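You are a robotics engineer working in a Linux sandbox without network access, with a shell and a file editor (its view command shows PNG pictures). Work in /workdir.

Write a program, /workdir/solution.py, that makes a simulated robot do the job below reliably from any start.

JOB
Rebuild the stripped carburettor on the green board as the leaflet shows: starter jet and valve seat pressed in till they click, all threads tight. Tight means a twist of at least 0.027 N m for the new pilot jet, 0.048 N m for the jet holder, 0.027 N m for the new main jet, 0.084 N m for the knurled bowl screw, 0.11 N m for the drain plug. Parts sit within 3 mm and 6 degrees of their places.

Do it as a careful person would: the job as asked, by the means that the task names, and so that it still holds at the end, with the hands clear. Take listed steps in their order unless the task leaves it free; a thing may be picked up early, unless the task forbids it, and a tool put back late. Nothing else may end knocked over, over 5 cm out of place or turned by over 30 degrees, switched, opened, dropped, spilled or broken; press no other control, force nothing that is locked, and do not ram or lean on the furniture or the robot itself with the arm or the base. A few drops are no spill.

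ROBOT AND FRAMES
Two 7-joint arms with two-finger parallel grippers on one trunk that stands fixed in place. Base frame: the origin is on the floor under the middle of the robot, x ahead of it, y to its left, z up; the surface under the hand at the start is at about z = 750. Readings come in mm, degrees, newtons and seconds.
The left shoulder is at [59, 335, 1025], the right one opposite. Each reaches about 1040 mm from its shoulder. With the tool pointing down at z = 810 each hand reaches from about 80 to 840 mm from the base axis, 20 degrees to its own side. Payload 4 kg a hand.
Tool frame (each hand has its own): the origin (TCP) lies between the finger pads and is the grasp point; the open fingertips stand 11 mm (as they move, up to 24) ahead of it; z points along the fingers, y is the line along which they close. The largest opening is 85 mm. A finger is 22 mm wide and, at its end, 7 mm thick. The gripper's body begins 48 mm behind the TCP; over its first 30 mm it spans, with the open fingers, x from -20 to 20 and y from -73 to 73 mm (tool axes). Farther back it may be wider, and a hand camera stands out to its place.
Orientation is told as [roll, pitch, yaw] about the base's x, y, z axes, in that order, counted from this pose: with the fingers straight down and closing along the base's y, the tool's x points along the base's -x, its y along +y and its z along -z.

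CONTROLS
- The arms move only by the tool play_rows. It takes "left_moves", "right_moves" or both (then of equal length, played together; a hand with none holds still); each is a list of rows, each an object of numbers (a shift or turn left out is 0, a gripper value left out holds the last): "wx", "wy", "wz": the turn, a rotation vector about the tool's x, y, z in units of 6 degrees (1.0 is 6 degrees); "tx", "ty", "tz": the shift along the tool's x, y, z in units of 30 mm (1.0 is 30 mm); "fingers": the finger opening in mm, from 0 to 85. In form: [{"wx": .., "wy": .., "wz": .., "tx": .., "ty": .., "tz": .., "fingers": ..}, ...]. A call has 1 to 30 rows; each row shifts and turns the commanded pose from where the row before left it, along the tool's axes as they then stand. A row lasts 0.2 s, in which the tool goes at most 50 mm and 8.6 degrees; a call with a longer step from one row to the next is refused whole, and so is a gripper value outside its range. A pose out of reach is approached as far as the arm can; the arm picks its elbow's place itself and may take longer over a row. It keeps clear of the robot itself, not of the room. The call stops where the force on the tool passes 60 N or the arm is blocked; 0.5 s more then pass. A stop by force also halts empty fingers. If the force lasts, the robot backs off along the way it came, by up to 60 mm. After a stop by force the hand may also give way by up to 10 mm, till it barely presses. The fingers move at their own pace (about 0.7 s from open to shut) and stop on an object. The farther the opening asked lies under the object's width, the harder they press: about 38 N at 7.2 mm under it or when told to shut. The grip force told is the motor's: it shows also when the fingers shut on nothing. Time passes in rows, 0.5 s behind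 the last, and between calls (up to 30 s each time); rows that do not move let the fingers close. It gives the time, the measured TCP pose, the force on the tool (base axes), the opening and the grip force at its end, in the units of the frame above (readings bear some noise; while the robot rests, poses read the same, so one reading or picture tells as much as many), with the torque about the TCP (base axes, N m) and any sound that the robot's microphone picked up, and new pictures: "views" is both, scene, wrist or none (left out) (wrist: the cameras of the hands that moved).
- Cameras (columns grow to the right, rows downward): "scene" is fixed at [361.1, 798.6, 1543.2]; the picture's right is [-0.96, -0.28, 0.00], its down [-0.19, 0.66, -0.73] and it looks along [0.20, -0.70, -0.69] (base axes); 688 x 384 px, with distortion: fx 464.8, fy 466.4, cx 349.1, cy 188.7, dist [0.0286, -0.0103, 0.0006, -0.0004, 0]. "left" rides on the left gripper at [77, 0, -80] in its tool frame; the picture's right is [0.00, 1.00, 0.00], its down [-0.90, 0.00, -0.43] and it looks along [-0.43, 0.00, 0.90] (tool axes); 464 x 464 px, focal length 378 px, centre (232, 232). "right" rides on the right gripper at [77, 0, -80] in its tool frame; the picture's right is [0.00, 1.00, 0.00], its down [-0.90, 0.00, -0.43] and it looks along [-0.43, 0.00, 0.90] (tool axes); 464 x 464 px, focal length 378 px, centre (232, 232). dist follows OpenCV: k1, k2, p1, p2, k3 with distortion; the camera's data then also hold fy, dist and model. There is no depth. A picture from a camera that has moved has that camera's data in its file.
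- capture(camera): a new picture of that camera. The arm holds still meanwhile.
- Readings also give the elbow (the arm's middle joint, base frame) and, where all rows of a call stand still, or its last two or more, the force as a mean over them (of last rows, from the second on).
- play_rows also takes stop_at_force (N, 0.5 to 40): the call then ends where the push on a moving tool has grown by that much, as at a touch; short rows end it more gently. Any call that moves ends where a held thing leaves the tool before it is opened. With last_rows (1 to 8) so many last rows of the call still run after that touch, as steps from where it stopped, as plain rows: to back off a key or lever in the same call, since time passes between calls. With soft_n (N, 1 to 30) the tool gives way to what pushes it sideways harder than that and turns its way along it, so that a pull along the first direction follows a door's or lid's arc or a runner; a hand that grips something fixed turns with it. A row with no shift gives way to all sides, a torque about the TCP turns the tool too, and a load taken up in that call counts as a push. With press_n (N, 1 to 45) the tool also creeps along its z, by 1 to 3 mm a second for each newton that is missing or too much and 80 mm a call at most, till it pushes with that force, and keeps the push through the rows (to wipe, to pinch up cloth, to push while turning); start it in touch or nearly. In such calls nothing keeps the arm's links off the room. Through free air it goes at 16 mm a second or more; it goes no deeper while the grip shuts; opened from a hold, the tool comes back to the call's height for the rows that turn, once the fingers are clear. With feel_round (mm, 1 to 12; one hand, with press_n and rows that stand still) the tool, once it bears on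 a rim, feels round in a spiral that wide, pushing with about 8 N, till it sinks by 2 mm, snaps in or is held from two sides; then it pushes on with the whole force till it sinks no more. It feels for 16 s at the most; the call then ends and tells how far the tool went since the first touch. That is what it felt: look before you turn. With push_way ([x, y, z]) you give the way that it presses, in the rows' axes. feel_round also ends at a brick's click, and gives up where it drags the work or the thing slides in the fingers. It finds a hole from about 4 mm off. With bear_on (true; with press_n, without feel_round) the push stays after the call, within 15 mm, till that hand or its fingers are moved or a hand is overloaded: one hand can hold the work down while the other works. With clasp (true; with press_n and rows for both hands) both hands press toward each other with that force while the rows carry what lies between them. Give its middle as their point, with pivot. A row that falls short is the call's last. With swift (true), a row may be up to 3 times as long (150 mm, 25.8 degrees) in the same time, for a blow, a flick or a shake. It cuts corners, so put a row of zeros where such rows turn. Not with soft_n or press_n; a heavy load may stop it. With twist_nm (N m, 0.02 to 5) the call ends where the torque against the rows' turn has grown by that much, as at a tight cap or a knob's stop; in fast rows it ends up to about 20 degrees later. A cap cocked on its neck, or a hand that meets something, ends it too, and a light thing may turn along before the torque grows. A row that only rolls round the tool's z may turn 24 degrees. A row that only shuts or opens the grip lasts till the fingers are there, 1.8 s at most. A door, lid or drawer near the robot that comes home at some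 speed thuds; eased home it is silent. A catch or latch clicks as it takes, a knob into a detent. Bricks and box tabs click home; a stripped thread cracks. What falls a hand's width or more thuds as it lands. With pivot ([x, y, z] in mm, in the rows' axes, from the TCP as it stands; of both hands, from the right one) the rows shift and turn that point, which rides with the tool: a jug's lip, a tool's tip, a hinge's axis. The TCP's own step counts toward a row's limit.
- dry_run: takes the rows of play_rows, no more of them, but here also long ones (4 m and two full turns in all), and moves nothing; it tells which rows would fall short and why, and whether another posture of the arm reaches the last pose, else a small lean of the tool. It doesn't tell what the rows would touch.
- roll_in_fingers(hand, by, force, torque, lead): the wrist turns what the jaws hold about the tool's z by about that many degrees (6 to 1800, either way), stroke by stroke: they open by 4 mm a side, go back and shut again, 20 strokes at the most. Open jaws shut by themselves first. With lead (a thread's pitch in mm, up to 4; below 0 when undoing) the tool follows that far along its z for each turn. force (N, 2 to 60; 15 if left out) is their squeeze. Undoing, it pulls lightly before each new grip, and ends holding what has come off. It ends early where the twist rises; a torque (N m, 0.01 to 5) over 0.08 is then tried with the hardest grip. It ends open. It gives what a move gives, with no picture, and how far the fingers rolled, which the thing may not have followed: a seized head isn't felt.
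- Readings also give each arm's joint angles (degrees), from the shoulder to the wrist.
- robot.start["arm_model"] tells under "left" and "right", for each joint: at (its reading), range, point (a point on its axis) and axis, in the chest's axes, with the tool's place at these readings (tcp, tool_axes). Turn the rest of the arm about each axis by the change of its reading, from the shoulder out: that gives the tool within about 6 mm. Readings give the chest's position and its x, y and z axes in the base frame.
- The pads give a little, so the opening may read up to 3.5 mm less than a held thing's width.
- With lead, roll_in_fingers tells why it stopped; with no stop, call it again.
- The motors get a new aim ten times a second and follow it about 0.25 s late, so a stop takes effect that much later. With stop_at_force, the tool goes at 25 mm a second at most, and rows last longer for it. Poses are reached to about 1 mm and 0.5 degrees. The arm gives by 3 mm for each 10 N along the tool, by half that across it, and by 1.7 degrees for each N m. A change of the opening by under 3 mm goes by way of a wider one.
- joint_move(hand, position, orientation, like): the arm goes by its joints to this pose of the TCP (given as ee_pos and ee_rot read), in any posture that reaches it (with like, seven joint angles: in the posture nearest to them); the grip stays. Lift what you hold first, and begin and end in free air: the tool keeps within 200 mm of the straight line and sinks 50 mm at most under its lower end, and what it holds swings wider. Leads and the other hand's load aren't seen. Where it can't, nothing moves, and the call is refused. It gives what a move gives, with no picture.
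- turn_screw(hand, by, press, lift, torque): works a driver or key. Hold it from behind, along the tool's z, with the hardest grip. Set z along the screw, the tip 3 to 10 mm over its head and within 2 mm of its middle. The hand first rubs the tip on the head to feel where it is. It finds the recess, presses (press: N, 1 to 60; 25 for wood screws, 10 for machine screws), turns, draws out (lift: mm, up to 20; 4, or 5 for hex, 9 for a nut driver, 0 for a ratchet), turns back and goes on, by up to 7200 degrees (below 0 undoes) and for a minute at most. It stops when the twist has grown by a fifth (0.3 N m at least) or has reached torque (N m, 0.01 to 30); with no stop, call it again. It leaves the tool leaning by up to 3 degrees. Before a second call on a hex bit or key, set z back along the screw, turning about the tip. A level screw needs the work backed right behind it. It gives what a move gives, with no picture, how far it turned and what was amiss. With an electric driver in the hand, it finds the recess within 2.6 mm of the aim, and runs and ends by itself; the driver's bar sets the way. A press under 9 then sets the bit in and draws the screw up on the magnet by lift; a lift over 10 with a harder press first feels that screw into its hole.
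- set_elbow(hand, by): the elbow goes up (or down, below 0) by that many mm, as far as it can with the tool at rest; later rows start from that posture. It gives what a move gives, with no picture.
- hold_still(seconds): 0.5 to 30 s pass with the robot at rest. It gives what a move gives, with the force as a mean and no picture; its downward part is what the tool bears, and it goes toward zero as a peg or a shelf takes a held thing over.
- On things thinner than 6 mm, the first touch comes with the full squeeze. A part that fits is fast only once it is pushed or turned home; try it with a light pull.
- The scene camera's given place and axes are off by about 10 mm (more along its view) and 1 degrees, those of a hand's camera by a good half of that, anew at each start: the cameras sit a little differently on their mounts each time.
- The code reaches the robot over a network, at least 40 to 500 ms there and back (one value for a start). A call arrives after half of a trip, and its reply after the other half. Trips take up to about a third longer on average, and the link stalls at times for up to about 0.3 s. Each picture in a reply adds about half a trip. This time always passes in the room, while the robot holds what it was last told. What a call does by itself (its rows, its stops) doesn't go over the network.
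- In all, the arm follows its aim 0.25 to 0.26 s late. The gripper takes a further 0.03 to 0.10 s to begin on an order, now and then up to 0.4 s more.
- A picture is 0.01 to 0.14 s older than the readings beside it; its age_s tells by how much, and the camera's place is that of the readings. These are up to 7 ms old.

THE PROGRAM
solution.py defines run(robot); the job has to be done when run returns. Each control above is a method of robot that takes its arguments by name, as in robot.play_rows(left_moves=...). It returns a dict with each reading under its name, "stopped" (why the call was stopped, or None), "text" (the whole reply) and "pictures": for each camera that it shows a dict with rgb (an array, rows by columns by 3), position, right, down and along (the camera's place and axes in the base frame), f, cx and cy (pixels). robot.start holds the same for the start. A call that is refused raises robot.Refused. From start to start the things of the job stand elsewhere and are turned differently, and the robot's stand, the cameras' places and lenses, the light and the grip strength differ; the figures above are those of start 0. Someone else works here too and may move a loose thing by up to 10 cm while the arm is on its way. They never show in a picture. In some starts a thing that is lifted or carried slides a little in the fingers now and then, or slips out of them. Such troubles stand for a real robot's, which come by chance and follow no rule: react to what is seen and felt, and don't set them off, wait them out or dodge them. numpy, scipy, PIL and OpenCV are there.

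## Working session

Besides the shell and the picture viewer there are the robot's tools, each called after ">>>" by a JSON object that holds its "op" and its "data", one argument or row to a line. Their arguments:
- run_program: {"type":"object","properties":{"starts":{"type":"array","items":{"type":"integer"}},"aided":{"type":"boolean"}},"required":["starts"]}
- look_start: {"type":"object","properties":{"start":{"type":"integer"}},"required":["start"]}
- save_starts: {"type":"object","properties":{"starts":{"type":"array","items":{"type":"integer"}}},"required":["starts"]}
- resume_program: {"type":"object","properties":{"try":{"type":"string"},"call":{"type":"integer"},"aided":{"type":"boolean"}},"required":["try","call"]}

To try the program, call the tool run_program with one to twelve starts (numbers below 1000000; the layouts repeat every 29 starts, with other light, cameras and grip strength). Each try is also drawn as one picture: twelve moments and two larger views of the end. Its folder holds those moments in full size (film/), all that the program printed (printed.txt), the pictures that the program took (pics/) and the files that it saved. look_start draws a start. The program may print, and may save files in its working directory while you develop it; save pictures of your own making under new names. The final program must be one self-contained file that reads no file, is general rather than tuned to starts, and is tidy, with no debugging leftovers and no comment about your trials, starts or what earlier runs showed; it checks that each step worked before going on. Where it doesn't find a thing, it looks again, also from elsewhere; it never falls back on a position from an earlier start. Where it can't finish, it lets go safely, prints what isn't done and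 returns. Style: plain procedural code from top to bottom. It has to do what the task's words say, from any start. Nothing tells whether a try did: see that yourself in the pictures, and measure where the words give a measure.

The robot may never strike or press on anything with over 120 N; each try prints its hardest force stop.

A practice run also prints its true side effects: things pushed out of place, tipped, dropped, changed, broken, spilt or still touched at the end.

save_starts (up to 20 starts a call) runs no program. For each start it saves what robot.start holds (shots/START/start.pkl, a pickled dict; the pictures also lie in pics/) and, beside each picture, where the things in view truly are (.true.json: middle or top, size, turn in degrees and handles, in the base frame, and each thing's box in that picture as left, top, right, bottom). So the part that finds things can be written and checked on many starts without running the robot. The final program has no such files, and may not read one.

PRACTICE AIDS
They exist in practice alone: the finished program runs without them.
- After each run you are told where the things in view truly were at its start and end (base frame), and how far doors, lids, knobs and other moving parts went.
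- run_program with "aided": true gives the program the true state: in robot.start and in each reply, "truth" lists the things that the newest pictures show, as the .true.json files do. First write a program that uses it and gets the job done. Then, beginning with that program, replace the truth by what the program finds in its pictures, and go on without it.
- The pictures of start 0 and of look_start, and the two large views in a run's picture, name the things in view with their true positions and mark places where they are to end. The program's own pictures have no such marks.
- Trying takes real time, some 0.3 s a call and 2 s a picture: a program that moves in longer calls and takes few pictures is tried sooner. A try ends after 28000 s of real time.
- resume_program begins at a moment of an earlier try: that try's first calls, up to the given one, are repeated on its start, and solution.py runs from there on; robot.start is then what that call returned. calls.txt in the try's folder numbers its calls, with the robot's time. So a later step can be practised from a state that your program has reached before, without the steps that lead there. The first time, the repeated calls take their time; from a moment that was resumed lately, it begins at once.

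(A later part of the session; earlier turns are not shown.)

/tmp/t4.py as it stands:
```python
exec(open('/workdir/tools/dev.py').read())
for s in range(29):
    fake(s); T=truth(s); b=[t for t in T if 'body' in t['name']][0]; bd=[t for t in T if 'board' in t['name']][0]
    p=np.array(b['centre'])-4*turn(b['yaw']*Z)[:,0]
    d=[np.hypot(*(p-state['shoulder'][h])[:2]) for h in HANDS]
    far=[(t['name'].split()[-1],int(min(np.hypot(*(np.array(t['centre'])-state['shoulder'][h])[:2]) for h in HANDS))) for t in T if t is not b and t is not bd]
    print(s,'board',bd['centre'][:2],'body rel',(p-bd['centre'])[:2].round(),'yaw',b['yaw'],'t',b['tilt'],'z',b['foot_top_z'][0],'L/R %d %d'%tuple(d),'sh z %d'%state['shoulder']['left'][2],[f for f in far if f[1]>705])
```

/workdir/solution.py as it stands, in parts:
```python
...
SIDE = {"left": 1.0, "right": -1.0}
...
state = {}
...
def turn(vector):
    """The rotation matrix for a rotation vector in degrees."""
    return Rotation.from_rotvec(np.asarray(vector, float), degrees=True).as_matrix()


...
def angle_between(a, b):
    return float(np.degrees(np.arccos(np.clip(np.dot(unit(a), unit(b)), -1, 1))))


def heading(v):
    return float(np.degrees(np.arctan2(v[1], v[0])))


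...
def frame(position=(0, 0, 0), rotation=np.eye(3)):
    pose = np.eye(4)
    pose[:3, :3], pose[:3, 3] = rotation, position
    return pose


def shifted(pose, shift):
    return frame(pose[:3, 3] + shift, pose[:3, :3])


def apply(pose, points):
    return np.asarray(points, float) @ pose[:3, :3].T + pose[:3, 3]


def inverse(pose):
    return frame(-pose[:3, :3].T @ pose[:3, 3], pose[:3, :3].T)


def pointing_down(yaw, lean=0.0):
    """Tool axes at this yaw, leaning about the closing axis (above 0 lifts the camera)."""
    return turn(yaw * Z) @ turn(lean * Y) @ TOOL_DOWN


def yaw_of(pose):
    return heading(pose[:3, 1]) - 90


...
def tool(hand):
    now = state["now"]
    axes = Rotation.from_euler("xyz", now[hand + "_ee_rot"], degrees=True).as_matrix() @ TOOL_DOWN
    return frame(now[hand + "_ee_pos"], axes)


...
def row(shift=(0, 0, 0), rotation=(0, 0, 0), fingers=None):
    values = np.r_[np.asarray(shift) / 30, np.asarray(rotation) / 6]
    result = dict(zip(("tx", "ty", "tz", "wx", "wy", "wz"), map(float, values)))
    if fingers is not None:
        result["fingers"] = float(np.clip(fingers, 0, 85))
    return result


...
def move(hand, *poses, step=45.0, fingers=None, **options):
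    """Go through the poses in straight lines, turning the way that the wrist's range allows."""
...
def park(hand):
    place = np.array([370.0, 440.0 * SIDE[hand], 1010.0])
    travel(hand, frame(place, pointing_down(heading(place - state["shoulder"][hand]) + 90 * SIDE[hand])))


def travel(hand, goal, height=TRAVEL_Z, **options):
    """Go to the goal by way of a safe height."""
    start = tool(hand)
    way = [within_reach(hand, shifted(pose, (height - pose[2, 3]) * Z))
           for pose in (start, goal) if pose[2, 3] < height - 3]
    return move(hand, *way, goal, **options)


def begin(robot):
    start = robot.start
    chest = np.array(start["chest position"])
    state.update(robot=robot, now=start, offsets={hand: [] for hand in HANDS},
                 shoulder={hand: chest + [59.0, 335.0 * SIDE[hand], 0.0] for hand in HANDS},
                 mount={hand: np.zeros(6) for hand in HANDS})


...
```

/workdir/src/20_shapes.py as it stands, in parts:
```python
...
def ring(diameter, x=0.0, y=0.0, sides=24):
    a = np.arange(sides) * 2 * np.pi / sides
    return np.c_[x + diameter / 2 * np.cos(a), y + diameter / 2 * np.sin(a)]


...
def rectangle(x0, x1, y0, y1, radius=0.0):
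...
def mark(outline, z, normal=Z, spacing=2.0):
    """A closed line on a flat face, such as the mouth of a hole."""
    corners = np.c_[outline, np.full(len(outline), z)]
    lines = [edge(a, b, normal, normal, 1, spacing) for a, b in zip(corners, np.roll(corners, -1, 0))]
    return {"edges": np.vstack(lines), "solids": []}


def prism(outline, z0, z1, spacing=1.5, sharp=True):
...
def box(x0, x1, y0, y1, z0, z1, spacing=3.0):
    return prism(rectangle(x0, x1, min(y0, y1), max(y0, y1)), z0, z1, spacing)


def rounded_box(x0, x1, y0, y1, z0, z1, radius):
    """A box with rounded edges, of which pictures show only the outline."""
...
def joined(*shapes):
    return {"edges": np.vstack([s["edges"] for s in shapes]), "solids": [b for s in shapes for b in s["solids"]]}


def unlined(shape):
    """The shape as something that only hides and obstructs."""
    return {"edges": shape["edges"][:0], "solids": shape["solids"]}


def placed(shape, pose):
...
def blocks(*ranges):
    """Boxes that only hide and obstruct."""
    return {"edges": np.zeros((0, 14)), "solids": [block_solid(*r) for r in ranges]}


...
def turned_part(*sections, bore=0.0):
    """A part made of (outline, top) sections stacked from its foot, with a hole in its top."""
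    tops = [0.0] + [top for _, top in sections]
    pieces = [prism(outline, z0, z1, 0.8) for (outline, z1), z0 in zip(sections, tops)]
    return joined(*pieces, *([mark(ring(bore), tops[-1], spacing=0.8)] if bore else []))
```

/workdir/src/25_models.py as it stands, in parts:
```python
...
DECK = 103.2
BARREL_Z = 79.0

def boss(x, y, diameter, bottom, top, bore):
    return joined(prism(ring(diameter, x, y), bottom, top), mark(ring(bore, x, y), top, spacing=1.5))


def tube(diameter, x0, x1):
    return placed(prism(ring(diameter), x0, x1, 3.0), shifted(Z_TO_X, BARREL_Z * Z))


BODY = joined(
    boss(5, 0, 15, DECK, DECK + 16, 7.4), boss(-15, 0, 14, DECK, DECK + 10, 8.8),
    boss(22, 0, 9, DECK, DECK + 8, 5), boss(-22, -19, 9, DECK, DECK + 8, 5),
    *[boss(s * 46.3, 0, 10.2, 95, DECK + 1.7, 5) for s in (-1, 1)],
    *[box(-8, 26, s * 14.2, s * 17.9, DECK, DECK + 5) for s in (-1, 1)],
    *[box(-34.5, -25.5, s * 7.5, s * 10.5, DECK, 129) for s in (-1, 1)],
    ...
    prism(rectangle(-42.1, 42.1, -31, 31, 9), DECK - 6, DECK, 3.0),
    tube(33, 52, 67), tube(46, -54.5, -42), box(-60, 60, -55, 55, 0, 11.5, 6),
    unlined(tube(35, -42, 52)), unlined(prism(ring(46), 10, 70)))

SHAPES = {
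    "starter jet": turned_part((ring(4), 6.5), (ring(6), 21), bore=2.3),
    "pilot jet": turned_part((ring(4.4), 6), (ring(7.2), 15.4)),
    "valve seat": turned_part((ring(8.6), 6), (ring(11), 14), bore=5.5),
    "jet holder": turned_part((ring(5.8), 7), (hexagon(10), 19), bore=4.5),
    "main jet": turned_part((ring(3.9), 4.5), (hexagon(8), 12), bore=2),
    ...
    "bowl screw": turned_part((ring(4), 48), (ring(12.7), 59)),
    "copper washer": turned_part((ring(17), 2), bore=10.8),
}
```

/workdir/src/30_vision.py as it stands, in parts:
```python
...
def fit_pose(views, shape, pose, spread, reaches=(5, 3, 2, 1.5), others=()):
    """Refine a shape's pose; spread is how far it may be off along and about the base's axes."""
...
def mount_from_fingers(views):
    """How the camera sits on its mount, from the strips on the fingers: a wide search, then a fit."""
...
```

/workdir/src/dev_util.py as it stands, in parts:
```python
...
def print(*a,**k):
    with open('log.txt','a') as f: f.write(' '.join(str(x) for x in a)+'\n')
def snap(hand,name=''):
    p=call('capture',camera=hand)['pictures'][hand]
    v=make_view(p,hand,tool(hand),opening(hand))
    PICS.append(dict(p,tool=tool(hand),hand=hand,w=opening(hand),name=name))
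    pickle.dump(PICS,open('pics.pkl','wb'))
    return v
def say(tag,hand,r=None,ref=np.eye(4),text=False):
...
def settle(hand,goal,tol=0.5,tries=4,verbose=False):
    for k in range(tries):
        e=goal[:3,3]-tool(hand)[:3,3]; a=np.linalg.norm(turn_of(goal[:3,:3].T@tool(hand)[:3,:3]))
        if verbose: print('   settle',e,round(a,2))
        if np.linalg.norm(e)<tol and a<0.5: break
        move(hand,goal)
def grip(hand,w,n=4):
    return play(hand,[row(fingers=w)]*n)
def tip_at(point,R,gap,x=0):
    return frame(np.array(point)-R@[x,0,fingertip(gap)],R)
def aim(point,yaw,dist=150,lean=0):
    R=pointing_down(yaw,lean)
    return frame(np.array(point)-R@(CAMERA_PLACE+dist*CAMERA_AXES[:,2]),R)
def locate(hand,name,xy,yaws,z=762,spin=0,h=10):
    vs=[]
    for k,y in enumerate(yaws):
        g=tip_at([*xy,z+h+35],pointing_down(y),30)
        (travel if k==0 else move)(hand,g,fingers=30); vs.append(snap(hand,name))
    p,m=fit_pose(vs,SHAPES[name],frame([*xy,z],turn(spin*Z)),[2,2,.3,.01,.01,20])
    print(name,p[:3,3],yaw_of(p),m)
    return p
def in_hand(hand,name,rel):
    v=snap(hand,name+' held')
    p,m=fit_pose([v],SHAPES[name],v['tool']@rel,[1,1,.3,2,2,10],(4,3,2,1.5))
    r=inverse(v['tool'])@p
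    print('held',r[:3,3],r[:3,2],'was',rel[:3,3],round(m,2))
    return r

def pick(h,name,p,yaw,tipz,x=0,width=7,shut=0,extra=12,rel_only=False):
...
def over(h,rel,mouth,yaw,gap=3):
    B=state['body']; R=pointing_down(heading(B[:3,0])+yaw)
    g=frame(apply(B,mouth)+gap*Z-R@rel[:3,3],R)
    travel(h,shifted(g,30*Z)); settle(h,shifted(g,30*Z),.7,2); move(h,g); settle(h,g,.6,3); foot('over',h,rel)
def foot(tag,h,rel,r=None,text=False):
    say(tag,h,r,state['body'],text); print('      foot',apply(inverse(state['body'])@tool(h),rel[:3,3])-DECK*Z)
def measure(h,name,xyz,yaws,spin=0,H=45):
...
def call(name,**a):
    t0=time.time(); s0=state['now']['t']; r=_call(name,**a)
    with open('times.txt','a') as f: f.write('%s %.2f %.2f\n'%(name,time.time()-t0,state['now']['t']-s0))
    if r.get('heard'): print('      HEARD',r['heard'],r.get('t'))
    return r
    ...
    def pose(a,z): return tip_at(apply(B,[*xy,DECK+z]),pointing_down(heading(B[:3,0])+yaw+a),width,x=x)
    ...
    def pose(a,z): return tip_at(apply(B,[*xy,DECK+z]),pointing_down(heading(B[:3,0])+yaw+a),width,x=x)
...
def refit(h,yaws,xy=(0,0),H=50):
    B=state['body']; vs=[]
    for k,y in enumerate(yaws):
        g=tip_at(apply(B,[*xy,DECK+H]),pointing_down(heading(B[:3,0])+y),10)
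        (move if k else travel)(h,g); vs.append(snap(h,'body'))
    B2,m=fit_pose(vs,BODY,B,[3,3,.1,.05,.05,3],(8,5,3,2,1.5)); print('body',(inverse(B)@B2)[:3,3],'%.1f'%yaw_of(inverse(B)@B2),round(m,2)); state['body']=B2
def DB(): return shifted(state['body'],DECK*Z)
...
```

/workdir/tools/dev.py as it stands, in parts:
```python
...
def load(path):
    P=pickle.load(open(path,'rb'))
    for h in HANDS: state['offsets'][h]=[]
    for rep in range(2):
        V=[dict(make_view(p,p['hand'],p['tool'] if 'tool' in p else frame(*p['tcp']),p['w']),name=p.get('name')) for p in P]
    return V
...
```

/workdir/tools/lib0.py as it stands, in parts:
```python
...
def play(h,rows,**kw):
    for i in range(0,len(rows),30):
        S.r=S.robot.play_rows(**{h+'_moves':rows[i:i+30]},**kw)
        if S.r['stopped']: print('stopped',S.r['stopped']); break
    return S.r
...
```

```bash
cd /workdir && sed -i "s/bd=\[t for t in T if 'board' in t\['name'\]\]\[0\]/bd=([t for t in T if 'board' in t['name']]+[{'centre':[0,0,0]}])[0]/" /tmp/t4.py && python3 /tmp/t4.py; python3 -c "
import pickle
for s in (0,29,58,87,116,145,174):
    d=pickle.load(open(f'shots/{s}/start.pkl','rb')); print(s,d['pictures']['scene']['f'],d['left_ee_pos'],d['chest position'])"
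```

```text
0 board [590.0, -40.0] body rel [-79.  15.] yaw 150.0 t 0 z 762.0 L/R 578 548 sh z 1024 []
1 board [0, 0] body rel [615. -40.] yaw -90.0 t 0 z 762.0 L/R 670 629 sh z 1025 []
2 board [0, 0] body rel [688. -15.] yaw 120.0 t 0 z 762.0 L/R 720 705 sh z 1024 []
3 board [0, 0] body rel [665.  10.] yaw -90.0 t 0 z 762.0 L/R 687 697 sh z 1024 []
4 board [0, 0] body rel [703.  34.] yaw -12.0 t 0 z 762.0 L/R 710 742 sh z 1024 []
5 board [0, 0] body rel [652. 183.] yaw 98.0 t 0 z 762.0 L/R 611 787 sh z 1024 []
6 board [640.0, 10.0] body rel [-57.  13.] yaw -121.0 t 0 z 762.0 L/R 609 634 sh z 1024 []
7 board [590.0, 60.0] body rel [87.  6.] yaw -87.0 t 0 z 762.0 L/R 673 736 sh z 1024 []
8 board [640.0, -40.0] body rel [25.  0.] yaw -90.0 t 0 z 762.0 L/R 712 674 sh z 1024 []
9 board [0, 0] body rel [665. -40.] yaw -90.0 t 0 z 762.0 L/R 712 674 sh z 1024 []
10 board [0, 0] body rel [665.  60.] yaw -90.0 t 0 z 762.0 L/R 665 723 sh z 1024 []
11 board [0, 0] body rel [665.  10.] yaw -90.0 t 0 z 762.0 L/R 687 697 sh z 1024 [('jet', 727)]
12 board [0, 0] body rel [615.  10.] yaw -90.0 t 0 z 762.0 L/R 644 654 sh z 1024 []
13 board [0, 0] body rel [709. -29.] yaw 116.0 t 0 z 762.0 L/R 744 718 sh z 1024 []
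14 board [0, 0] body rel [587. -58.] yaw 2.0 t 0 z 762.0 L/R 658 596 sh z 1024 []
15 board [0, 0] body rel [715. -90.] yaw -90.0 t 0 z 762.0 L/R 781 699 sh z 1025 [('needle', 753), ('jet', 754), ('screw', 716), ('screw', 716)]
16 board [0, 0] body rel [486. -96.] yaw -161.0 t 0 z 762.0 L/R 606 489 sh z 1024 []
17 board [0, 0] body rel [609. 112.] yaw -27.0 t 0 z 762.0 L/R 594 709 sh z 1024 [('baffle', 707), ('gasket', 741), ('jet', 709), ('screw', 731), ('screw', 719)]
18 board [0, 0] body rel [532.  69.] yaw -151.0 t 0 z 762.0 L/R 543 622 sh z 1024 []
19 board [0, 0] body rel [594.  73.] yaw -159.0 t 0 z 762.0 L/R 595 672 sh z 1024 [('jet', 725), ('plug', 709)]
20 board [0, 0] body rel [566. -28.] yaw -71.0 t 0 z 762.0 L/R 623 592 sh z 1024 [('needle', 709), ('float', 736)]
21 board [640.0, -90.0] body rel [-1. -3.] yaw -7.0 t 0 z 762.0 L/R 720 628 sh z 1024 [('jet', 708)]
22 board [640.0, 110.0] body rel [79. 14.] yaw -94.0 t 0 z 762.0 L/R 693 804 sh z 1024 [('gasket', 714)]
23 board [0, 0] body rel [650. -30.] yaw 107.0 t 0 z 762.0 L/R 694 665 sh z 1024 []
24 board [540.0, 10.0] body rel [35. 21.] yaw 95.0 t 0 z 762.0 L/R 599 632 sh z 1024 []
25 board [0, 0] body rel [586.  76.] yaw -46.0 t 0 z 762.0 L/R 587 668 sh z 1024 []
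26 board [640.0, 60.0] body rel [31. 14.] yaw 26.0 t 0 z 762.0 L/R 665 736 sh z 1024 []
27 board [0, 0] body rel [539.  93.] yaw -176.0 t 0 z 762.0 L/R 537 643 sh z 1024 []
28 board [0, 0] body rel [605.  37.] yaw -89.0 t 0 z 762.0 L/R 621 660 sh z 1024 []
0 464.8 [421.8, 182.9, 1121.1] [-0.1, 0.0, 1024.7]
29 515.8 [427.5, 169.0, 1123.2] [-0.1, 0.1, 1024.9]
58 515.8 [440.9, 131.1, 1097.4] [-0.2, 0.2, 1025.0]
87 515.8 [447.7, 105.3, 1084.8] [-0.2, 0.1, 1024.9]
116 515.8 [361.1, 105.2, 1144.3] [0.1, -0.0, 1024.6]
145 515.8 [421.8, 183.2, 1118.5] [0.1, -0.1, 1024.8]
174 515.8 [429.5, 164.5, 1068.5] [-0.1, -0.0, 1024.8]
```

```bash
cd /workdir && python3 - <<'EOF'
s=open('src/25_models.py').read()
s=s.replace("BARREL_Z = 79.0","BARREL_Z = 76.5")
s=s.replace("tube(33, 52, 67), tube(46, -54.5, -42),","tube(33.3, 53.3, 67.3), tube(40.4, 50.3, 53.3), tube(44.7, -54.2, -40),")
s=s.replace("unlined(tube(35, -42, 52))","unlined(tube(34, -40, 50))")
s=s.replace("""    "copper washer": turned_part((ring(17), 2), bore=10.8),
""","""    "copper washer": turned_part((ring(17), 2), bore=10.8),
    "twin float": joined(
        *[rounded_box(-11, 30.7, s * 10, s * 22.5, 0, 21.2, 4) for s in (-1, 1)],
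        box(-15.85, -7.7, -16.2, 16.2, 21.6, 22.4, 1.0), box(-30.5, -15.85, -6.6, 6.6, 21.6, 22.4, 1.0),
        placed(prism(ring(2.8, sides=12), -12.1, 12.1, 1.0, False), frame((-28.9, 0, 23.4), turn(90 * X)))),
    "gasket": joined(
        mark(rectangle(-41, 41, -29.75, 29.75, 8), 2), mark(rectangle(-37, 37, -26, 26, 4), 2),
        blocks(*[(-37, 37, s * 26, s * 29.75, 0, 2) for s in (-1, 1)], (37, 41, -26, 26, 0, 2), (-41, -37, -26, 26, 0, 2))),
    "float bowl": joined(
        prism(rectangle(-40.2, 40.2, -29.2, 29.2, 7.75), 0, 36.3, 3), boss(0, 0, 23.1, 39, 46.4, 19.4),
        mark(rectangle(-37.65, 37.65, -26.65, 26.65, 6), 39, spacing=3), blocks((-36, 36, -25, 25, 36, 39)),
        *[boss(s * 46.5, 0, 10, 0, 38, 5.5) for s in (-1, 1)]),
    "intake collar": joined(prism(ring(49.5, sides=36), -7, 7), mark(ring(37, sides=36), 7),
                            mark(ring(37, sides=36), -7, -Z)),
""")
s=s.replace('(ring(8.6), 6), (ring(11), 14)','(ring(8.6), 4.5), (ring(11), 14)')
open('src/25_models.py','w').write(s)
EOF
cat >> src/dev_util.py <<'EOF'
def calib(h):
    g=aim([560,60*SIDE[h],762],0 if h=='left' else 0,260); vs=[]
    move(h,g,fingers=85); vs.append(snap(h,'cal')); grip(h,20,1); vs.append(snap(h,'cal'))
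    m,match=mount_from_fingers(vs); state['mount'][h]=m; print('mount',m,round(match,2))
def setupx(robot,h):
    begin(robot); state['body']=frame((510.7,-25.6,762.1),turn(150*Z))
    park('right' if h=='left' else 'left'); calib(h)
def which(robot):
    y=robot.start['left_ee_pos']
    return int(np.argmin([np.linalg.norm(np.subtract(y,k)) for k in ([421.8,182.9,1121.1],[427.5,169,1123.2],[440.9,131.1,1097.4],[447.7,105.3,1084.8],[361.1,105.2,1144.3],[421.8,183.2,1118.5],[429.5,164.5,1068.5])]))
def uyaw(h,point,u):
    return heading(np.array(point)-state['shoulder'][h])+u
def locate2(h,name,pose,yaws,top,spread=[3,3,.3,.01,.01,5],gap=30):
    vs=[]
    for k,y in enumerate(yaws):
        g=tip_at(pose[:3,3]+(top+35)*Z,pointing_down(y),gap)
        (travel if k==0 else move)(h,g,fingers=gap); vs.append(snap(h,name))
    p,m=fit_pose(vs,SHAPES[name],pose,spread,(8,5,3,2,1.5)); print(name,p[:3,3],'yaw %.1f tilt %.1f'%(yaw_of(p),angle_between(p[:3,2],Z)),round(m,2))
    return p
def goto(h,g,back=15,fingers=None,way=None):
    a=shifted(g,back*(Z if way is None else way))
    travel(h,a,fingers=fingers); settle(h,a,.7,2); move(h,g); settle(h,g,.6,2)
def take(h,name,p,g,width,extra=10):
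    goto(h,g,25,width+extra,-g[:3,2]); r=grip(h,0,3); say('shut',h,r,p); rel=inverse(tool(h))@p
    move(h,shifted(g,45*Z)); say('up',h,None,p)
    return in_hand(h,name,rel)
def down(h,rel,mm,f=4,step=1.2):
    r=play(h,[row((0,0,step))]*int(mm/step),stop_at_force=f); foot('touch',h,rel,r); return r
def fast(h,width,pitch,count,twist=None,sweep=300,press=None,shut=0):
    k=int(np.ceil(sweep/24)); kw={'twist_nm':twist} if twist else {}
    for i in range(count):
        y0=state['now'][h+'_joint angles'][6]
        r=play(h,[row(fingers=shut)]+[row((0,0,pitch*sweep/360/k),(0,0,sweep/k))]*k,**kw)
        d=abs(state['now'][h+'_joint angles'][6]-y0); say('stroke %d %.0f'%(i,d),h,r,DB())
        k2=max(1,int(np.ceil(d/24)))
        r2=play(h,[row(fingers=width+8)]+[row(rotation=(0,0,-d/k2))]*k2)
        if r['stopped']: return d
def thread_in(h,n,rel,mouth,gap=3):
    B=state['body']; m=apply(B,mouth); R=pointing_down(uyaw(h,m,335))
    goto(h,frame(m+gap*Z-R@rel[:3,3],R),25); foot('over',h,rel); snap(h,'over')
EOF
cat > src/dev_x.py <<'EOF'

def e_threads(robot,twist):
    h='left'; setupx(robot,h); refit(h,(0,70))
    n='jet holder'
    p=locate(h,n,(643,-18),(70,160),spin=-62)
    rel=pick(h,n,p,178,12,width=10)
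    thread_in(h,n,rel,[5,0,DECK+16]); down(h,rel,12)
    fast(h,10,.75,9,twist)
    if twist: fast(h,10,.75,1,twist)
    move(h,shifted(tool(h),25*Z)); measure(h,n,[5,0,9],(70,0))
    n='main jet'
    p=locate(h,n,(677,255),(70,160),spin=114)
    rel=pick(h,n,p,174,6,width=8)
    thread_in(h,n,rel,[5,0,DECK+27.5]); down(h,rel,12)
    fast(h,8,.7,9,twist)
    if twist: fast(h,8,.7,1,twist)
    move(h,shifted(tool(h),25*Z)); measure(h,n,[5,0,23.5],(70,0),H=55)

def e_float(robot):
    h='left'; setupx(robot,h); refit(h,(0,70))
    n='valve seat'
    p=locate(h,n,(635,47),(70,160))
    rel=pick(h,n,p,160,7.5,x=2,width=11)
    over(h,rel,[-15,0,DECK+10],0); down(h,rel,14,6)
    r=grip(h,15,1); move(h,shifted(tool(h),25*Z))
    n='float needle'
    p=locate(h,n,(660.5,150.5),(70,160))
    rel=pick(h,n,p,200,6.5,x=1.8,width=5,extra=7)
    refit(h,(0,))
    over(h,rel,[-15,0,DECK+19.5],0); snap(h,'over'); down(h,rel,14,3); snap(h,'in')
    r=grip(h,9,2); move(h,shifted(tool(h),30*Z))
    measure(h,n,[-15,0,10],(60,120),H=50)
    n='twin float'
    P=frame((610.3,267,779.4),turn(177.4*Z)@turn(22.4*X))
    if abs(apply(inverse(P),[610,263,769])[1])>2: P=frame((610.3,267,779.4),turn(177.4*Z)@turn(-22.4*X))
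    p=locate2(h,n,P@frame((0,0,-22)),(90,178),35,[2,2,1,2,2,3],60)
    rel=take(h,n,p,p@tip_at([8,0,8],pointing_down(0),45),45)
    refit(h,(0,),H=70); B=state['body']
    g=B@frame((-1.1,0,DECK+5))@inverse(rel)
    goto(h,shifted(g,12*Z),30); snap(h,'over'); foot('over',h,rel); down(h,rel,18); snap(h,'in')
    r=play(h,[row()]*8,press_n=8); foot('press',h,rel,r)
    grip(h,55,2); move(h,shifted(tool(h),35*Z))
    measure(h,n,[-1,0,5],(0,70,140),H=60)

def e_bowl(robot):
    h='right'; setupx(robot,h); refit(h,(0,70))
    n='gasket'
    p=locate2(h,n,frame((655,-180,771),turn(90*Z)),(170,90),5,gap=70)
    rel=take(h,n,p,p@tip_at([0,0,-3],pointing_down(0),59.5),59.5)
    B=state['body']; g=B@frame((0,0,DECK))@inverse(rel)
    goto(h,shifted(g,10*Z),35); snap(h,'over'); foot('over',h,rel); down(h,rel,14); snap(h,'in')
    grip(h,66,2); move(h,shifted(tool(h),45*Z))
    measure(h,n,[0,0,0],(70,0),H=60)
    n='float bowl'
    p=locate2(h,n,frame((484,-199,762),turn(60*Z)),(150,60),50,gap=70)
    rel=take(h,n,p,p@tip_at([0,0,20],pointing_down(0),58.4),58.4)
    B=state['body']; g=B@frame((0,0,DECK+2))@inverse(rel)
    goto(h,shifted(g,9*Z),35); snap(h,'over'); foot('over',h,rel); down(h,rel,14)
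    grip(h,66,2); move(h,shifted(tool(h),45*Z))
    q=measure(h,n,[0,0,2],(70,0),H=85)
    n='bowl screw'
    p=locate2(h,n,frame((675,-262,764)),(90,180),59)
    rel=take(h,n,p,p@tip_at([0,0,50.5],pointing_down(90),12.7),12.7); move(h,shifted(tool(h),90*Z))
    B=state['body']; m=apply(B,[46.4,0,DECK+40]); R=pointing_down(uyaw(h,m,335)); g=frame(m+3*Z-R@rel[:3,3],R)
    travel(h,shifted(g,10*Z),height=1020); settle(h,shifted(g,10*Z),.7,2); move(h,g); settle(h,g,.5,3); snap(h,'over'); foot('over',h,rel)
    down(h,rel,60,4,2)
    fast(h,12.7,.7,10,.1); fast(h,12.7,.7,1,.14); fast(h,12.7,.7,1,.2)
    move(h,shifted(tool(h),30*Z)); measure(h,n,[46.4,0,-8],(70,0),H=85)

def e_plug(robot):
    h='right'; setupx(robot,h); refit(h,(0,70))
    n='float bowl'
    p=locate2(h,n,frame((484,-199,762),turn(60*Z)),(150,60),50,gap=70)
    rel=take(h,n,p,p@tip_at([0,0,20],pointing_down(0),58.4),58.4)
    B=state['body']; g=B@frame((0,0,DECK+2))@inverse(rel)
    goto(h,shifted(g,9*Z),35); down(h,rel,14)
    grip(h,66,2); move(h,shifted(tool(h),45*Z))
    q=measure(h,n,[0,0,2],(70,0),H=85); bowl=q[:3,3]
    n='copper washer'
    p=locate2(h,n,frame((605,-262,771)),(90,180),5)
    rel=take(h,n,p,p@tip_at([0,0,-3],pointing_down(180),17),17)
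    over(h,rel,bowl+[0,0,46.4],0,7); down(h,rel,10); snap(h,'in')
    grip(h,23,2); move(h,shifted(tool(h),30*Z))
    measure(h,n,bowl+[0,0,44.5-DECK],(70,0),H=75)
    n='drain plug'
    p=locate2(h,n,frame((583,-335,762),turn(-56*Z)),(94,184),18,[2,2,.3,.01,.01,20])
    rel=take(h,n,p,p@tip_at([0,0,10.5],pointing_down(240),13.7),13.7)
    thread_in(h,n,rel,bowl+[0,0,46.4]); down(h,rel,14)
    fast(h,13.7,1,10,.1); fast(h,13.7,1,1,.15); fast(h,13.7,1,1,.25)
    move(h,shifted(tool(h),30*Z)); measure(h,n,bowl+[0,0,40-DECK],(70,0),H=90)

def e_collar(robot):
    h='right'; setupx(robot,h); refit(h,(0,70)); B=state['body']
    g=B@tip_at([0,0,DECK-12],pointing_down(0),62)
    goto(h,g,50,74); r=grip(h,0,3); say('shut',h,r,B); rel=inverse(tool(h))@B
    move(h,shifted(g,4*Z)); r=call('hold_still',seconds=1); say('up',h,r,B)
    goal=frame((545,10,762),turn(270*Z))
    move(h,shifted(goal@inverse(rel),4*Z),step=15); say('moved',h,None,goal); snap(h,'moved'); down(h,rel,8,6)
    grip(h,74,2); move(h,shifted(tool(h),60*Z)); state['body']=goal; refit(h,(-60,-130))
    n='intake collar'
    p=locate2(h,n,frame((521,-285,787),turn(90*X)),(60,120),30,[3,3,1,3,3,8],60)
    axis=p[:3,2]*np.sign(p[1,2])
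    R=pointing_down(heading(axis),0); R=turn(25*np.cross(axis,Z)*-1)@R
    print('tool z',R[:,2],'axis',axis)
    rel=take(h,n,p,tip_at(p[:3,3]+7*R[:,2],R,49.5),49.5)
    B=state['body']; c=apply(B,[60.9,0,BARREL_Z]); R=pointing_down(heading(-B[:3,0])); R=turn(25*np.cross(-B[:3,0],Z)*-1)@R
    g=frame(c-R@rel[:3,3],R); out=B[:3,0]
    goto(h,shifted(g,18*out),15,way=out); snap(h,'before'); foot('before',h,rel)
    r=play(h,[row(R.T@-out*1.5)]*18,stop_at_force=2.5); foot('pushed',h,rel,r); snap(h,'on')
    grip(h,58,2); move(h,shifted(tool(h),-50*R[:,2])); vs=[snap(h,'after')]
    move(h,aim(c,heading(out)+180-70,200)); vs.append(snap(h,'after'))
    B2,m=fit_pose(vs,BODY,B,[3,3,.1,.05,.05,3],(8,5,3,2,1.5))
    p,m=fit_pose(vs,SHAPES[n],B2@frame((60.9,0,BARREL_Z-1),turn(90*Y)),[2,2,2,4,4,4]); q=inverse(B2)@p; print('collar',q[:3,3],q[:3,2],m,(inverse(B)@B2)[:3,3])

def run(robot):
    import os; print(os.getcwd(),time.time())
    [None,lambda r:e_threads(r,None),lambda r:e_threads(r,.07),e_float,e_bowl,e_plug,e_collar][which(robot)](robot)
    print('end',time.time())
EOF
./mk
```

```text
(no output)
```

>>> {"op": "run_program", "data": {
  "starts": [29,58,87,116,145,174],
  "aided": true
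}}

```text
start 29: the program ran to its end; ended at 237 s after 95 calls; force stops 0; side effects: none; picture: runs/020_start29/film.png
truly, at the start (base frame, mm): stripped carburettor body middle [508.0, -23.0, 830.0], turned 150.0 degrees; float needle middle [661.0, 151.0, 770.0], turned -109.0 degrees; twin float middle [610.0, 263.0, 769.0], turned 177.0 degrees; jet baffle middle [626.0, -50.0, 768.0], turned -175.0 degrees; bowl gasket middle [655.0, -180.0, 772.0], turned -90.0 degrees; washed float bowl middle [484.0, -199.0, 786.0], turned 60.0 degrees; copper washer middle [605.0, -262.0, 772.0], turned -90.0 degrees; intake collar middle [521.0, -285.0, 787.0], turned 180.0 degrees; new pilot jet middle [648.0, 173.0, 769.0], turned 62.0 degrees; starter jet middle [488.0, 129.0, 772.0], turned 110.0 degrees; float valve seat middle [635.0, 47.0, 769.0], turned 62.0 degrees; jet holder middle [643.0, -18.0, 771.0], turned -62.0 degrees; new main jet middle [677.0, 255.0, 768.0], turned 114.0 degrees; drain plug middle [583.0, -335.0, 771.0], turned -56.0 degrees; knurled bowl screw middle [675.0, -262.0, 793.0], turned -90.0 degrees; knurled bowl screw middle [675.0, -307.0, 793.0], turned -90.0 degrees
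truly, at the end (base frame, mm): stripped carburettor body middle [503.0, -23.0, 830.0], turned 146.0 degrees; twin float middle [610.0, 263.0, 769.0], turned 177.0 degrees; jet baffle middle [626.0, -50.0, 768.0], turned -175.0 degrees; bowl gasket middle [655.0, -180.0, 772.0], turned -90.0 degrees; washed float bowl middle [484.0, -199.0, 786.0], turned 60.0 degrees; intake collar middle [520.0, -285.0, 787.0], turned 180.0 degrees; new pilot jet middle [648.0, 173.0, 769.0], turned 62.0 degrees; starter jet middle [488.0, 129.0, 772.0], turned 110.0 degrees; float valve seat middle [635.0, 47.0, 769.0], turned 62.0 degrees; jet holder middle [502.0, -23.0, 885.0], turned 41.0 degrees; new main jet middle [502.0, -23.0, 897.0], turned 161.0 degrees; drain plug middle [583.0, -335.0, 771.0], turned -56.0 degrees; knurled bowl screw middle [675.0, -307.0, 793.0], turned -90.0 degrees; green job board middle [590.0, -40.0, 780.0], turned -90.0 degrees; fuel tap lever middle [750.0, -97.0, 759.0], turned to 0.0 degrees (shut 0.0, open 90.0); fuel tap middle [774.0, -64.0, 763.0], turned -96.0 degrees
truly, parts that move: fuel tap lever turns from 0 (shut) to 90 (open) degrees: 0 at the start, 0 to 0 on the way, 0 at the end

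start 58: the program ran to its end; ended at 244 s after 102 calls; force stops 0; side effects: none; picture: runs/020_start58/film.png
truly, at the start (base frame, mm): stripped carburettor body middle [508.0, -23.0, 830.0], turned 150.0 degrees; twin float middle [610.0, 263.0, 769.0], turned 177.0 degrees; jet baffle middle [626.0, -50.0, 768.0], turned -175.0 degrees; bowl gasket middle [655.0, -180.0, 772.0], turned -90.0 degrees; washed float bowl middle [484.0, -199.0, 786.0], turned 60.0 degrees; copper washer middle [605.0, -262.0, 772.0], turned -90.0 degrees; intake collar middle [521.0, -285.0, 787.0], turned 180.0 degrees; new pilot jet middle [648.0, 173.0, 769.0], turned 62.0 degrees; starter jet middle [488.0, 129.0, 772.0], turned 110.0 degrees; float valve seat middle [635.0, 47.0, 769.0], turned 62.0 degrees; jet holder middle [643.0, -18.0, 771.0], turned -62.0 degrees; new main jet middle [677.0, 255.0, 768.0], turned 114.0 degrees; drain plug middle [583.0, -335.0, 771.0], turned -56.0 degrees; knurled bowl screw middle [675.0, -262.0, 793.0], turned -90.0 degrees; knurled bowl screw middle [675.0, -307.0, 793.0], turned -90.0 degrees; green job board middle [590.0, -40.0, 780.0], turned -90.0 degrees
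truly, at the end (base frame, mm): stripped carburettor body middle [507.0, -23.0, 830.0], turned 150.0 degrees; twin float middle [610.0, 263.0, 769.0], turned 177.0 degrees; jet baffle middle [626.0, -50.0, 768.0], turned -175.0 degrees; bowl gasket middle [655.0, -180.0, 772.0], turned -90.0 degrees; washed float bowl middle [484.0, -199.0, 786.0], turned 60.0 degrees; copper washer middle [605.0, -262.0, 772.0], turned -90.0 degrees; intake collar middle [521.0, -285.0, 787.0], turned 180.0 degrees; starter jet middle [488.0, 129.0, 772.0], turned 110.0 degrees; float valve seat middle [635.0, 47.0, 769.0], turned 62.0 degrees; jet holder middle [506.0, -22.0, 885.0], turned -15.0 degrees; new main jet middle [506.0, -22.0, 897.0], turned 41.0 degrees; drain plug middle [583.0, -335.0, 771.0], turned -56.0 degrees; knurled bowl screw middle [675.0, -262.0, 793.0], turned -90.0 degrees; green job board middle [590.0, -40.0, 780.0], turned -90.0 degrees; brake shoe middle [832.0, -154.0, 762.0], turned 162.0 degrees
truly, parts that move: fuel tap lever turns from 0 (shut) to 90 (open) degrees: 0 at the start, 0 to 0 on the way, 0 at the end

start 87: the program ran to its end; ended at 131 s after 90 calls; force stops 0; side effects: none; picture: runs/020_start87/film.png
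truly, at the start (base frame, mm): stripped carburettor body middle [508.0, -23.0, 830.0], turned 150.0 degrees; twin float middle [610.0, 263.0, 769.0], turned 177.0 degrees; jet baffle middle [626.0, -50.0, 768.0], turned -175.0 degrees; bowl gasket middle [655.0, -180.0, 772.0], turned -90.0 degrees; washed float bowl middle [484.0, -199.0, 786.0], turned 60.0 degrees; copper washer middle [605.0, -262.0, 772.0], turned -90.0 degrees; intake collar middle [521.0, -285.0, 787.0], turned 180.0 degrees; new pilot jet middle [648.0, 173.0, 769.0], turned 62.0 degrees; starter jet middle [488.0, 129.0, 772.0], turned 110.0 degrees; float valve seat middle [635.0, 47.0, 769.0], turned 62.0 degrees; jet holder middle [643.0, -18.0, 771.0], turned -62.0 degrees; new main jet middle [677.0, 255.0, 768.0], turned 114.0 degrees; drain plug middle [583.0, -335.0, 771.0], turned -56.0 degrees; knurled bowl screw middle [675.0, -262.0, 793.0], turned -90.0 degrees; knurled bowl screw middle [675.0, -307.0, 793.0], turned -90.0 degrees; green job board middle [590.0, -40.0, 780.0], turned -90.0 degrees
truly, at the end (base frame, mm): stripped carburettor body middle [508.0, -23.0, 830.0], turned 150.0 degrees; twin float middle [512.0, -25.0, 883.0], turned 150.0 degrees; jet baffle middle [626.0, -50.0, 768.0], turned -175.0 degrees; bowl gasket middle [655.0, -180.0, 772.0], turned -90.0 degrees; washed float bowl middle [484.0, -199.0, 786.0], turned 60.0 degrees; copper washer middle [605.0, -262.0, 772.0], turned -90.0 degrees; intake collar middle [521.0, -285.0, 787.0], turned 180.0 degrees; new pilot jet middle [648.0, 173.0, 769.0], turned 62.0 degrees; starter jet middle [488.0, 129.0, 772.0], turned 110.0 degrees; float valve seat middle [524.0, -33.0, 878.0], turned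 49.0 degrees; jet holder middle [643.0, -18.0, 771.0], turned -62.0 degrees; new main jet middle [677.0, 255.0, 768.0], turned 114.0 degrees; drain plug middle [583.0, -335.0, 771.0], turned -56.0 degrees; knurled bowl screw middle [675.0, -262.0, 793.0], turned -90.0 degrees; green job board middle [590.0, -40.0, 780.0], turned -90.0 degrees; fuel tap lever middle [750.0, -97.0, 759.0], turned to 0.0 degrees (shut 0.0, open 90.0)
truly, parts that move: fuel tap lever turns from 0 (shut) to 90 (open) degrees: 0 at the start, 0 to 0 on the way, 0 at the end

start 116: the program ran to its end; ended at 193 s after 114 calls; force stops 0; side effects: none; picture: runs/020_start116/film.png
truly, at the start (base frame, mm): stripped carburettor body middle [508.0, -23.0, 830.0], turned 150.0 degrees; twin float middle [610.0, 263.0, 769.0], turned 177.0 degrees; jet baffle middle [626.0, -50.0, 768.0], turned -175.0 degrees; bowl gasket middle [655.0, -180.0, 772.0], turned -90.0 degrees; washed float bowl middle [484.0, -199.0, 786.0], turned 60.0 degrees; copper washer middle [605.0, -262.0, 772.0], turned -90.0 degrees; intake collar middle [521.0, -285.0, 787.0], turned 180.0 degrees; new pilot jet middle [648.0, 173.0, 769.0], turned 62.0 degrees; starter jet middle [488.0, 129.0, 772.0], turned 110.0 degrees; float valve seat middle [635.0, 47.0, 769.0], turned 62.0 degrees; jet holder middle [643.0, -18.0, 771.0], turned -62.0 degrees; new main jet middle [677.0, 255.0, 768.0], turned 114.0 degrees; drain plug middle [583.0, -335.0, 771.0], turned -56.0 degrees; knurled bowl screw middle [675.0, -262.0, 793.0], turned -90.0 degrees; knurled bowl screw middle [675.0, -307.0, 793.0], turned -90.0 degrees; green job board middle [590.0, -40.0, 780.0], turned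 -90.0 degrees
truly, at the end (base frame, mm): stripped carburettor body middle [508.0, -23.0, 830.0], turned 150.0 degrees; twin float middle [610.0, 263.0, 769.0], turned 177.0 degrees; jet baffle middle [626.0, -50.0, 768.0], turned -175.0 degrees; bowl gasket middle [511.0, -25.0, 867.0], turned -30.0 degrees; washed float bowl middle [511.0, -25.0, 892.0], turned 149.0 degrees; copper washer middle [605.0, -262.0, 772.0], turned -90.0 degrees; intake collar middle [521.0, -285.0, 787.0], turned -180.0 degrees; new pilot jet middle [648.0, 173.0, 769.0], turned 62.0 degrees; starter jet middle [488.0, 129.0, 772.0], turned 110.0 degrees; float valve seat middle [635.0, 47.0, 769.0], turned 62.0 degrees; jet holder middle [643.0, -18.0, 771.0], turned -62.0 degrees; new main jet middle [677.0, 255.0, 768.0], turned 114.0 degrees; drain plug middle [583.0, -335.0, 771.0], turned -56.0 degrees; knurled bowl screw middle [471.0, -2.0, 895.0], turned -121.0 degrees; knurled bowl screw middle [675.0, -307.0, 793.0], turned -90.0 degrees; green job board middle [590.0, -40.0, 780.0], turned -90.0 degrees
truly, parts that move: fuel tap lever turns from 0 (shut) to 90 (open) degrees: 0 at the start, 0 to 0 on the way, 0 at the end

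start 145: the program ran to its end; ended at 197 s after 110 calls; force stops 0; side effects: none; picture: runs/020_start145/film.png
truly, at the start (base frame, mm): stripped carburettor body middle [508.0, -23.0, 830.0], turned 150.0 degrees; twin float middle [610.0, 263.0, 769.0], turned 177.0 degrees; jet baffle middle [626.0, -50.0, 768.0], turned -175.0 degrees; bowl gasket middle [655.0, -180.0, 772.0], turned -90.0 degrees; washed float bowl middle [484.0, -199.0, 786.0], turned 60.0 degrees; copper washer middle [605.0, -262.0, 772.0], turned -90.0 degrees; intake collar middle [521.0, -285.0, 787.0], turned 180.0 degrees; new pilot jet middle [648.0, 173.0, 769.0], turned 62.0 degrees; starter jet middle [488.0, 129.0, 772.0], turned 110.0 degrees; float valve seat middle [635.0, 47.0, 769.0], turned 62.0 degrees; jet holder middle [643.0, -18.0, 771.0], turned -62.0 degrees; new main jet middle [677.0, 255.0, 768.0], turned 114.0 degrees; drain plug middle [583.0, -335.0, 771.0], turned -56.0 degrees; knurled bowl screw middle [675.0, -262.0, 793.0], turned -90.0 degrees; knurled bowl screw middle [675.0, -307.0, 793.0], turned -90.0 degrees; green job board middle [590.0, -40.0, 780.0], turned -90.0 degrees
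truly, at the end (base frame, mm): stripped carburettor body middle [507.0, -23.0, 830.0], turned 150.0 degrees; twin float middle [610.0, 263.0, 769.0], turned 177.0 degrees; jet baffle middle [626.0, -50.0, 768.0], turned -175.0 degrees; bowl gasket middle [655.0, -180.0, 772.0], turned -90.0 degrees; washed float bowl middle [511.0, -26.0, 891.0], turned 150.0 degrees; copper washer middle [511.0, -25.0, 915.0], turned -119.0 degrees; new pilot jet middle [648.0, 173.0, 769.0], turned 62.0 degrees; starter jet middle [488.0, 129.0, 772.0], turned 110.0 degrees; float valve seat middle [635.0, 47.0, 769.0], turned 62.0 degrees; jet holder middle [643.0, -18.0, 771.0], turned -62.0 degrees; new main jet middle [677.0, 255.0, 768.0], turned 114.0 degrees; drain plug middle [511.0, -26.0, 918.0], turned 52.0 degrees; knurled bowl screw middle [675.0, -262.0, 793.0], turned -90.0 degrees; knurled bowl screw middle [675.0, -307.0, 793.0], turned -90.0 degrees; green job board middle [590.0, -40.0, 780.0], turned -90.0 degrees; fuel tap lever middle [750.0, -97.0, 759.0], turned to 0.0 degrees (shut 0.0, open 90.0)
truly, parts that move: fuel tap lever turns from 0 (shut) to 90 (open) degrees: 0 at the start, 0 to 0 on the way, 0 at the end

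start 174: the program ran to its end; ended at 88 s after 53 calls; force stops 0; side effects: none; picture: runs/020_start174/film.png
truly, at the start (base frame, mm): stripped carburettor body middle [508.0, -23.0, 830.0], turned 150.0 degrees; float needle middle [661.0, 151.0, 770.0], turned -109.0 degrees; twin float middle [610.0, 263.0, 769.0], turned 177.0 degrees; jet baffle middle [626.0, -50.0, 768.0], turned -175.0 degrees; bowl gasket middle [655.0, -180.0, 772.0], turned -90.0 degrees; washed float bowl middle [484.0, -199.0, 786.0], turned 60.0 degrees; copper washer middle [605.0, -262.0, 772.0], turned -90.0 degrees; intake collar middle [521.0, -285.0, 787.0], turned 180.0 degrees; new pilot jet middle [648.0, 173.0, 769.0], turned 62.0 degrees; starter jet middle [488.0, 129.0, 772.0], turned 110.0 degrees; float valve seat middle [635.0, 47.0, 769.0], turned 62.0 degrees; jet holder middle [643.0, -18.0, 771.0], turned -62.0 degrees; new main jet middle [677.0, 255.0, 768.0], turned 114.0 degrees; drain plug middle [583.0, -335.0, 771.0], turned -56.0 degrees; knurled bowl screw middle [675.0, -262.0, 793.0], turned -90.0 degrees; knurled bowl screw middle [675.0, -307.0, 793.0], turned -90.0 degrees
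truly, at the end (base frame, mm): stripped carburettor body middle [550.0, 7.0, 830.0], turned -91.0 degrees; float needle middle [619.0, 160.0, 764.0], turned -115.0 degrees; twin float middle [570.0, 270.0, 769.0], turned 163.0 degrees; jet baffle middle [613.0, -41.0, 768.0], turned -174.0 degrees; bowl gasket middle [632.0, -166.0, 772.0], turned -85.0 degrees; washed float bowl middle [464.0, -200.0, 786.0], turned 65.0 degrees; copper washer middle [590.0, -252.0, 772.0], turned -85.0 degrees; intake collar middle [517.0, -61.0, 787.0], turned -3.0 degrees; new pilot jet middle [585.0, 188.0, 766.0], turned 76.0 degrees; starter jet middle [439.0, 127.0, 772.0], turned 115.0 degrees; float valve seat middle [594.0, 75.0, 769.0], turned 63.0 degrees; jet holder middle [633.0, 4.0, 771.0], turned -66.0 degrees; new main jet middle [628.0, 285.0, 754.0], turned -77.0 degrees; drain plug middle [575.0, -327.0, 771.0], turned -51.0 degrees; knurled bowl screw middle [659.0, -246.0, 793.0], turned -85.0 degrees; knurled bowl screw middle [663.0, -290.0, 793.0], turned -85.0 degrees
```

```bash
cd /workdir && ./lg 019_start29; ./lg 019_start58
```

```text
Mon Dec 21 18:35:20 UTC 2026
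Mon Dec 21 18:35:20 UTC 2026ls: cannot access '/workdir/runs/019_start29*': No such file or directory
sed: can't read /log.txt: No such file or directory
awk: fatal: cannot open file `/times.txt' for reading: No such file or directory
ls: cannot access '/workdir/runs/019_start58*': No such file or directory
sed: can't read /log.txt: No such file or directory
awk: fatal: cannot open file `/times.txt' for reading: No such file or directory
```

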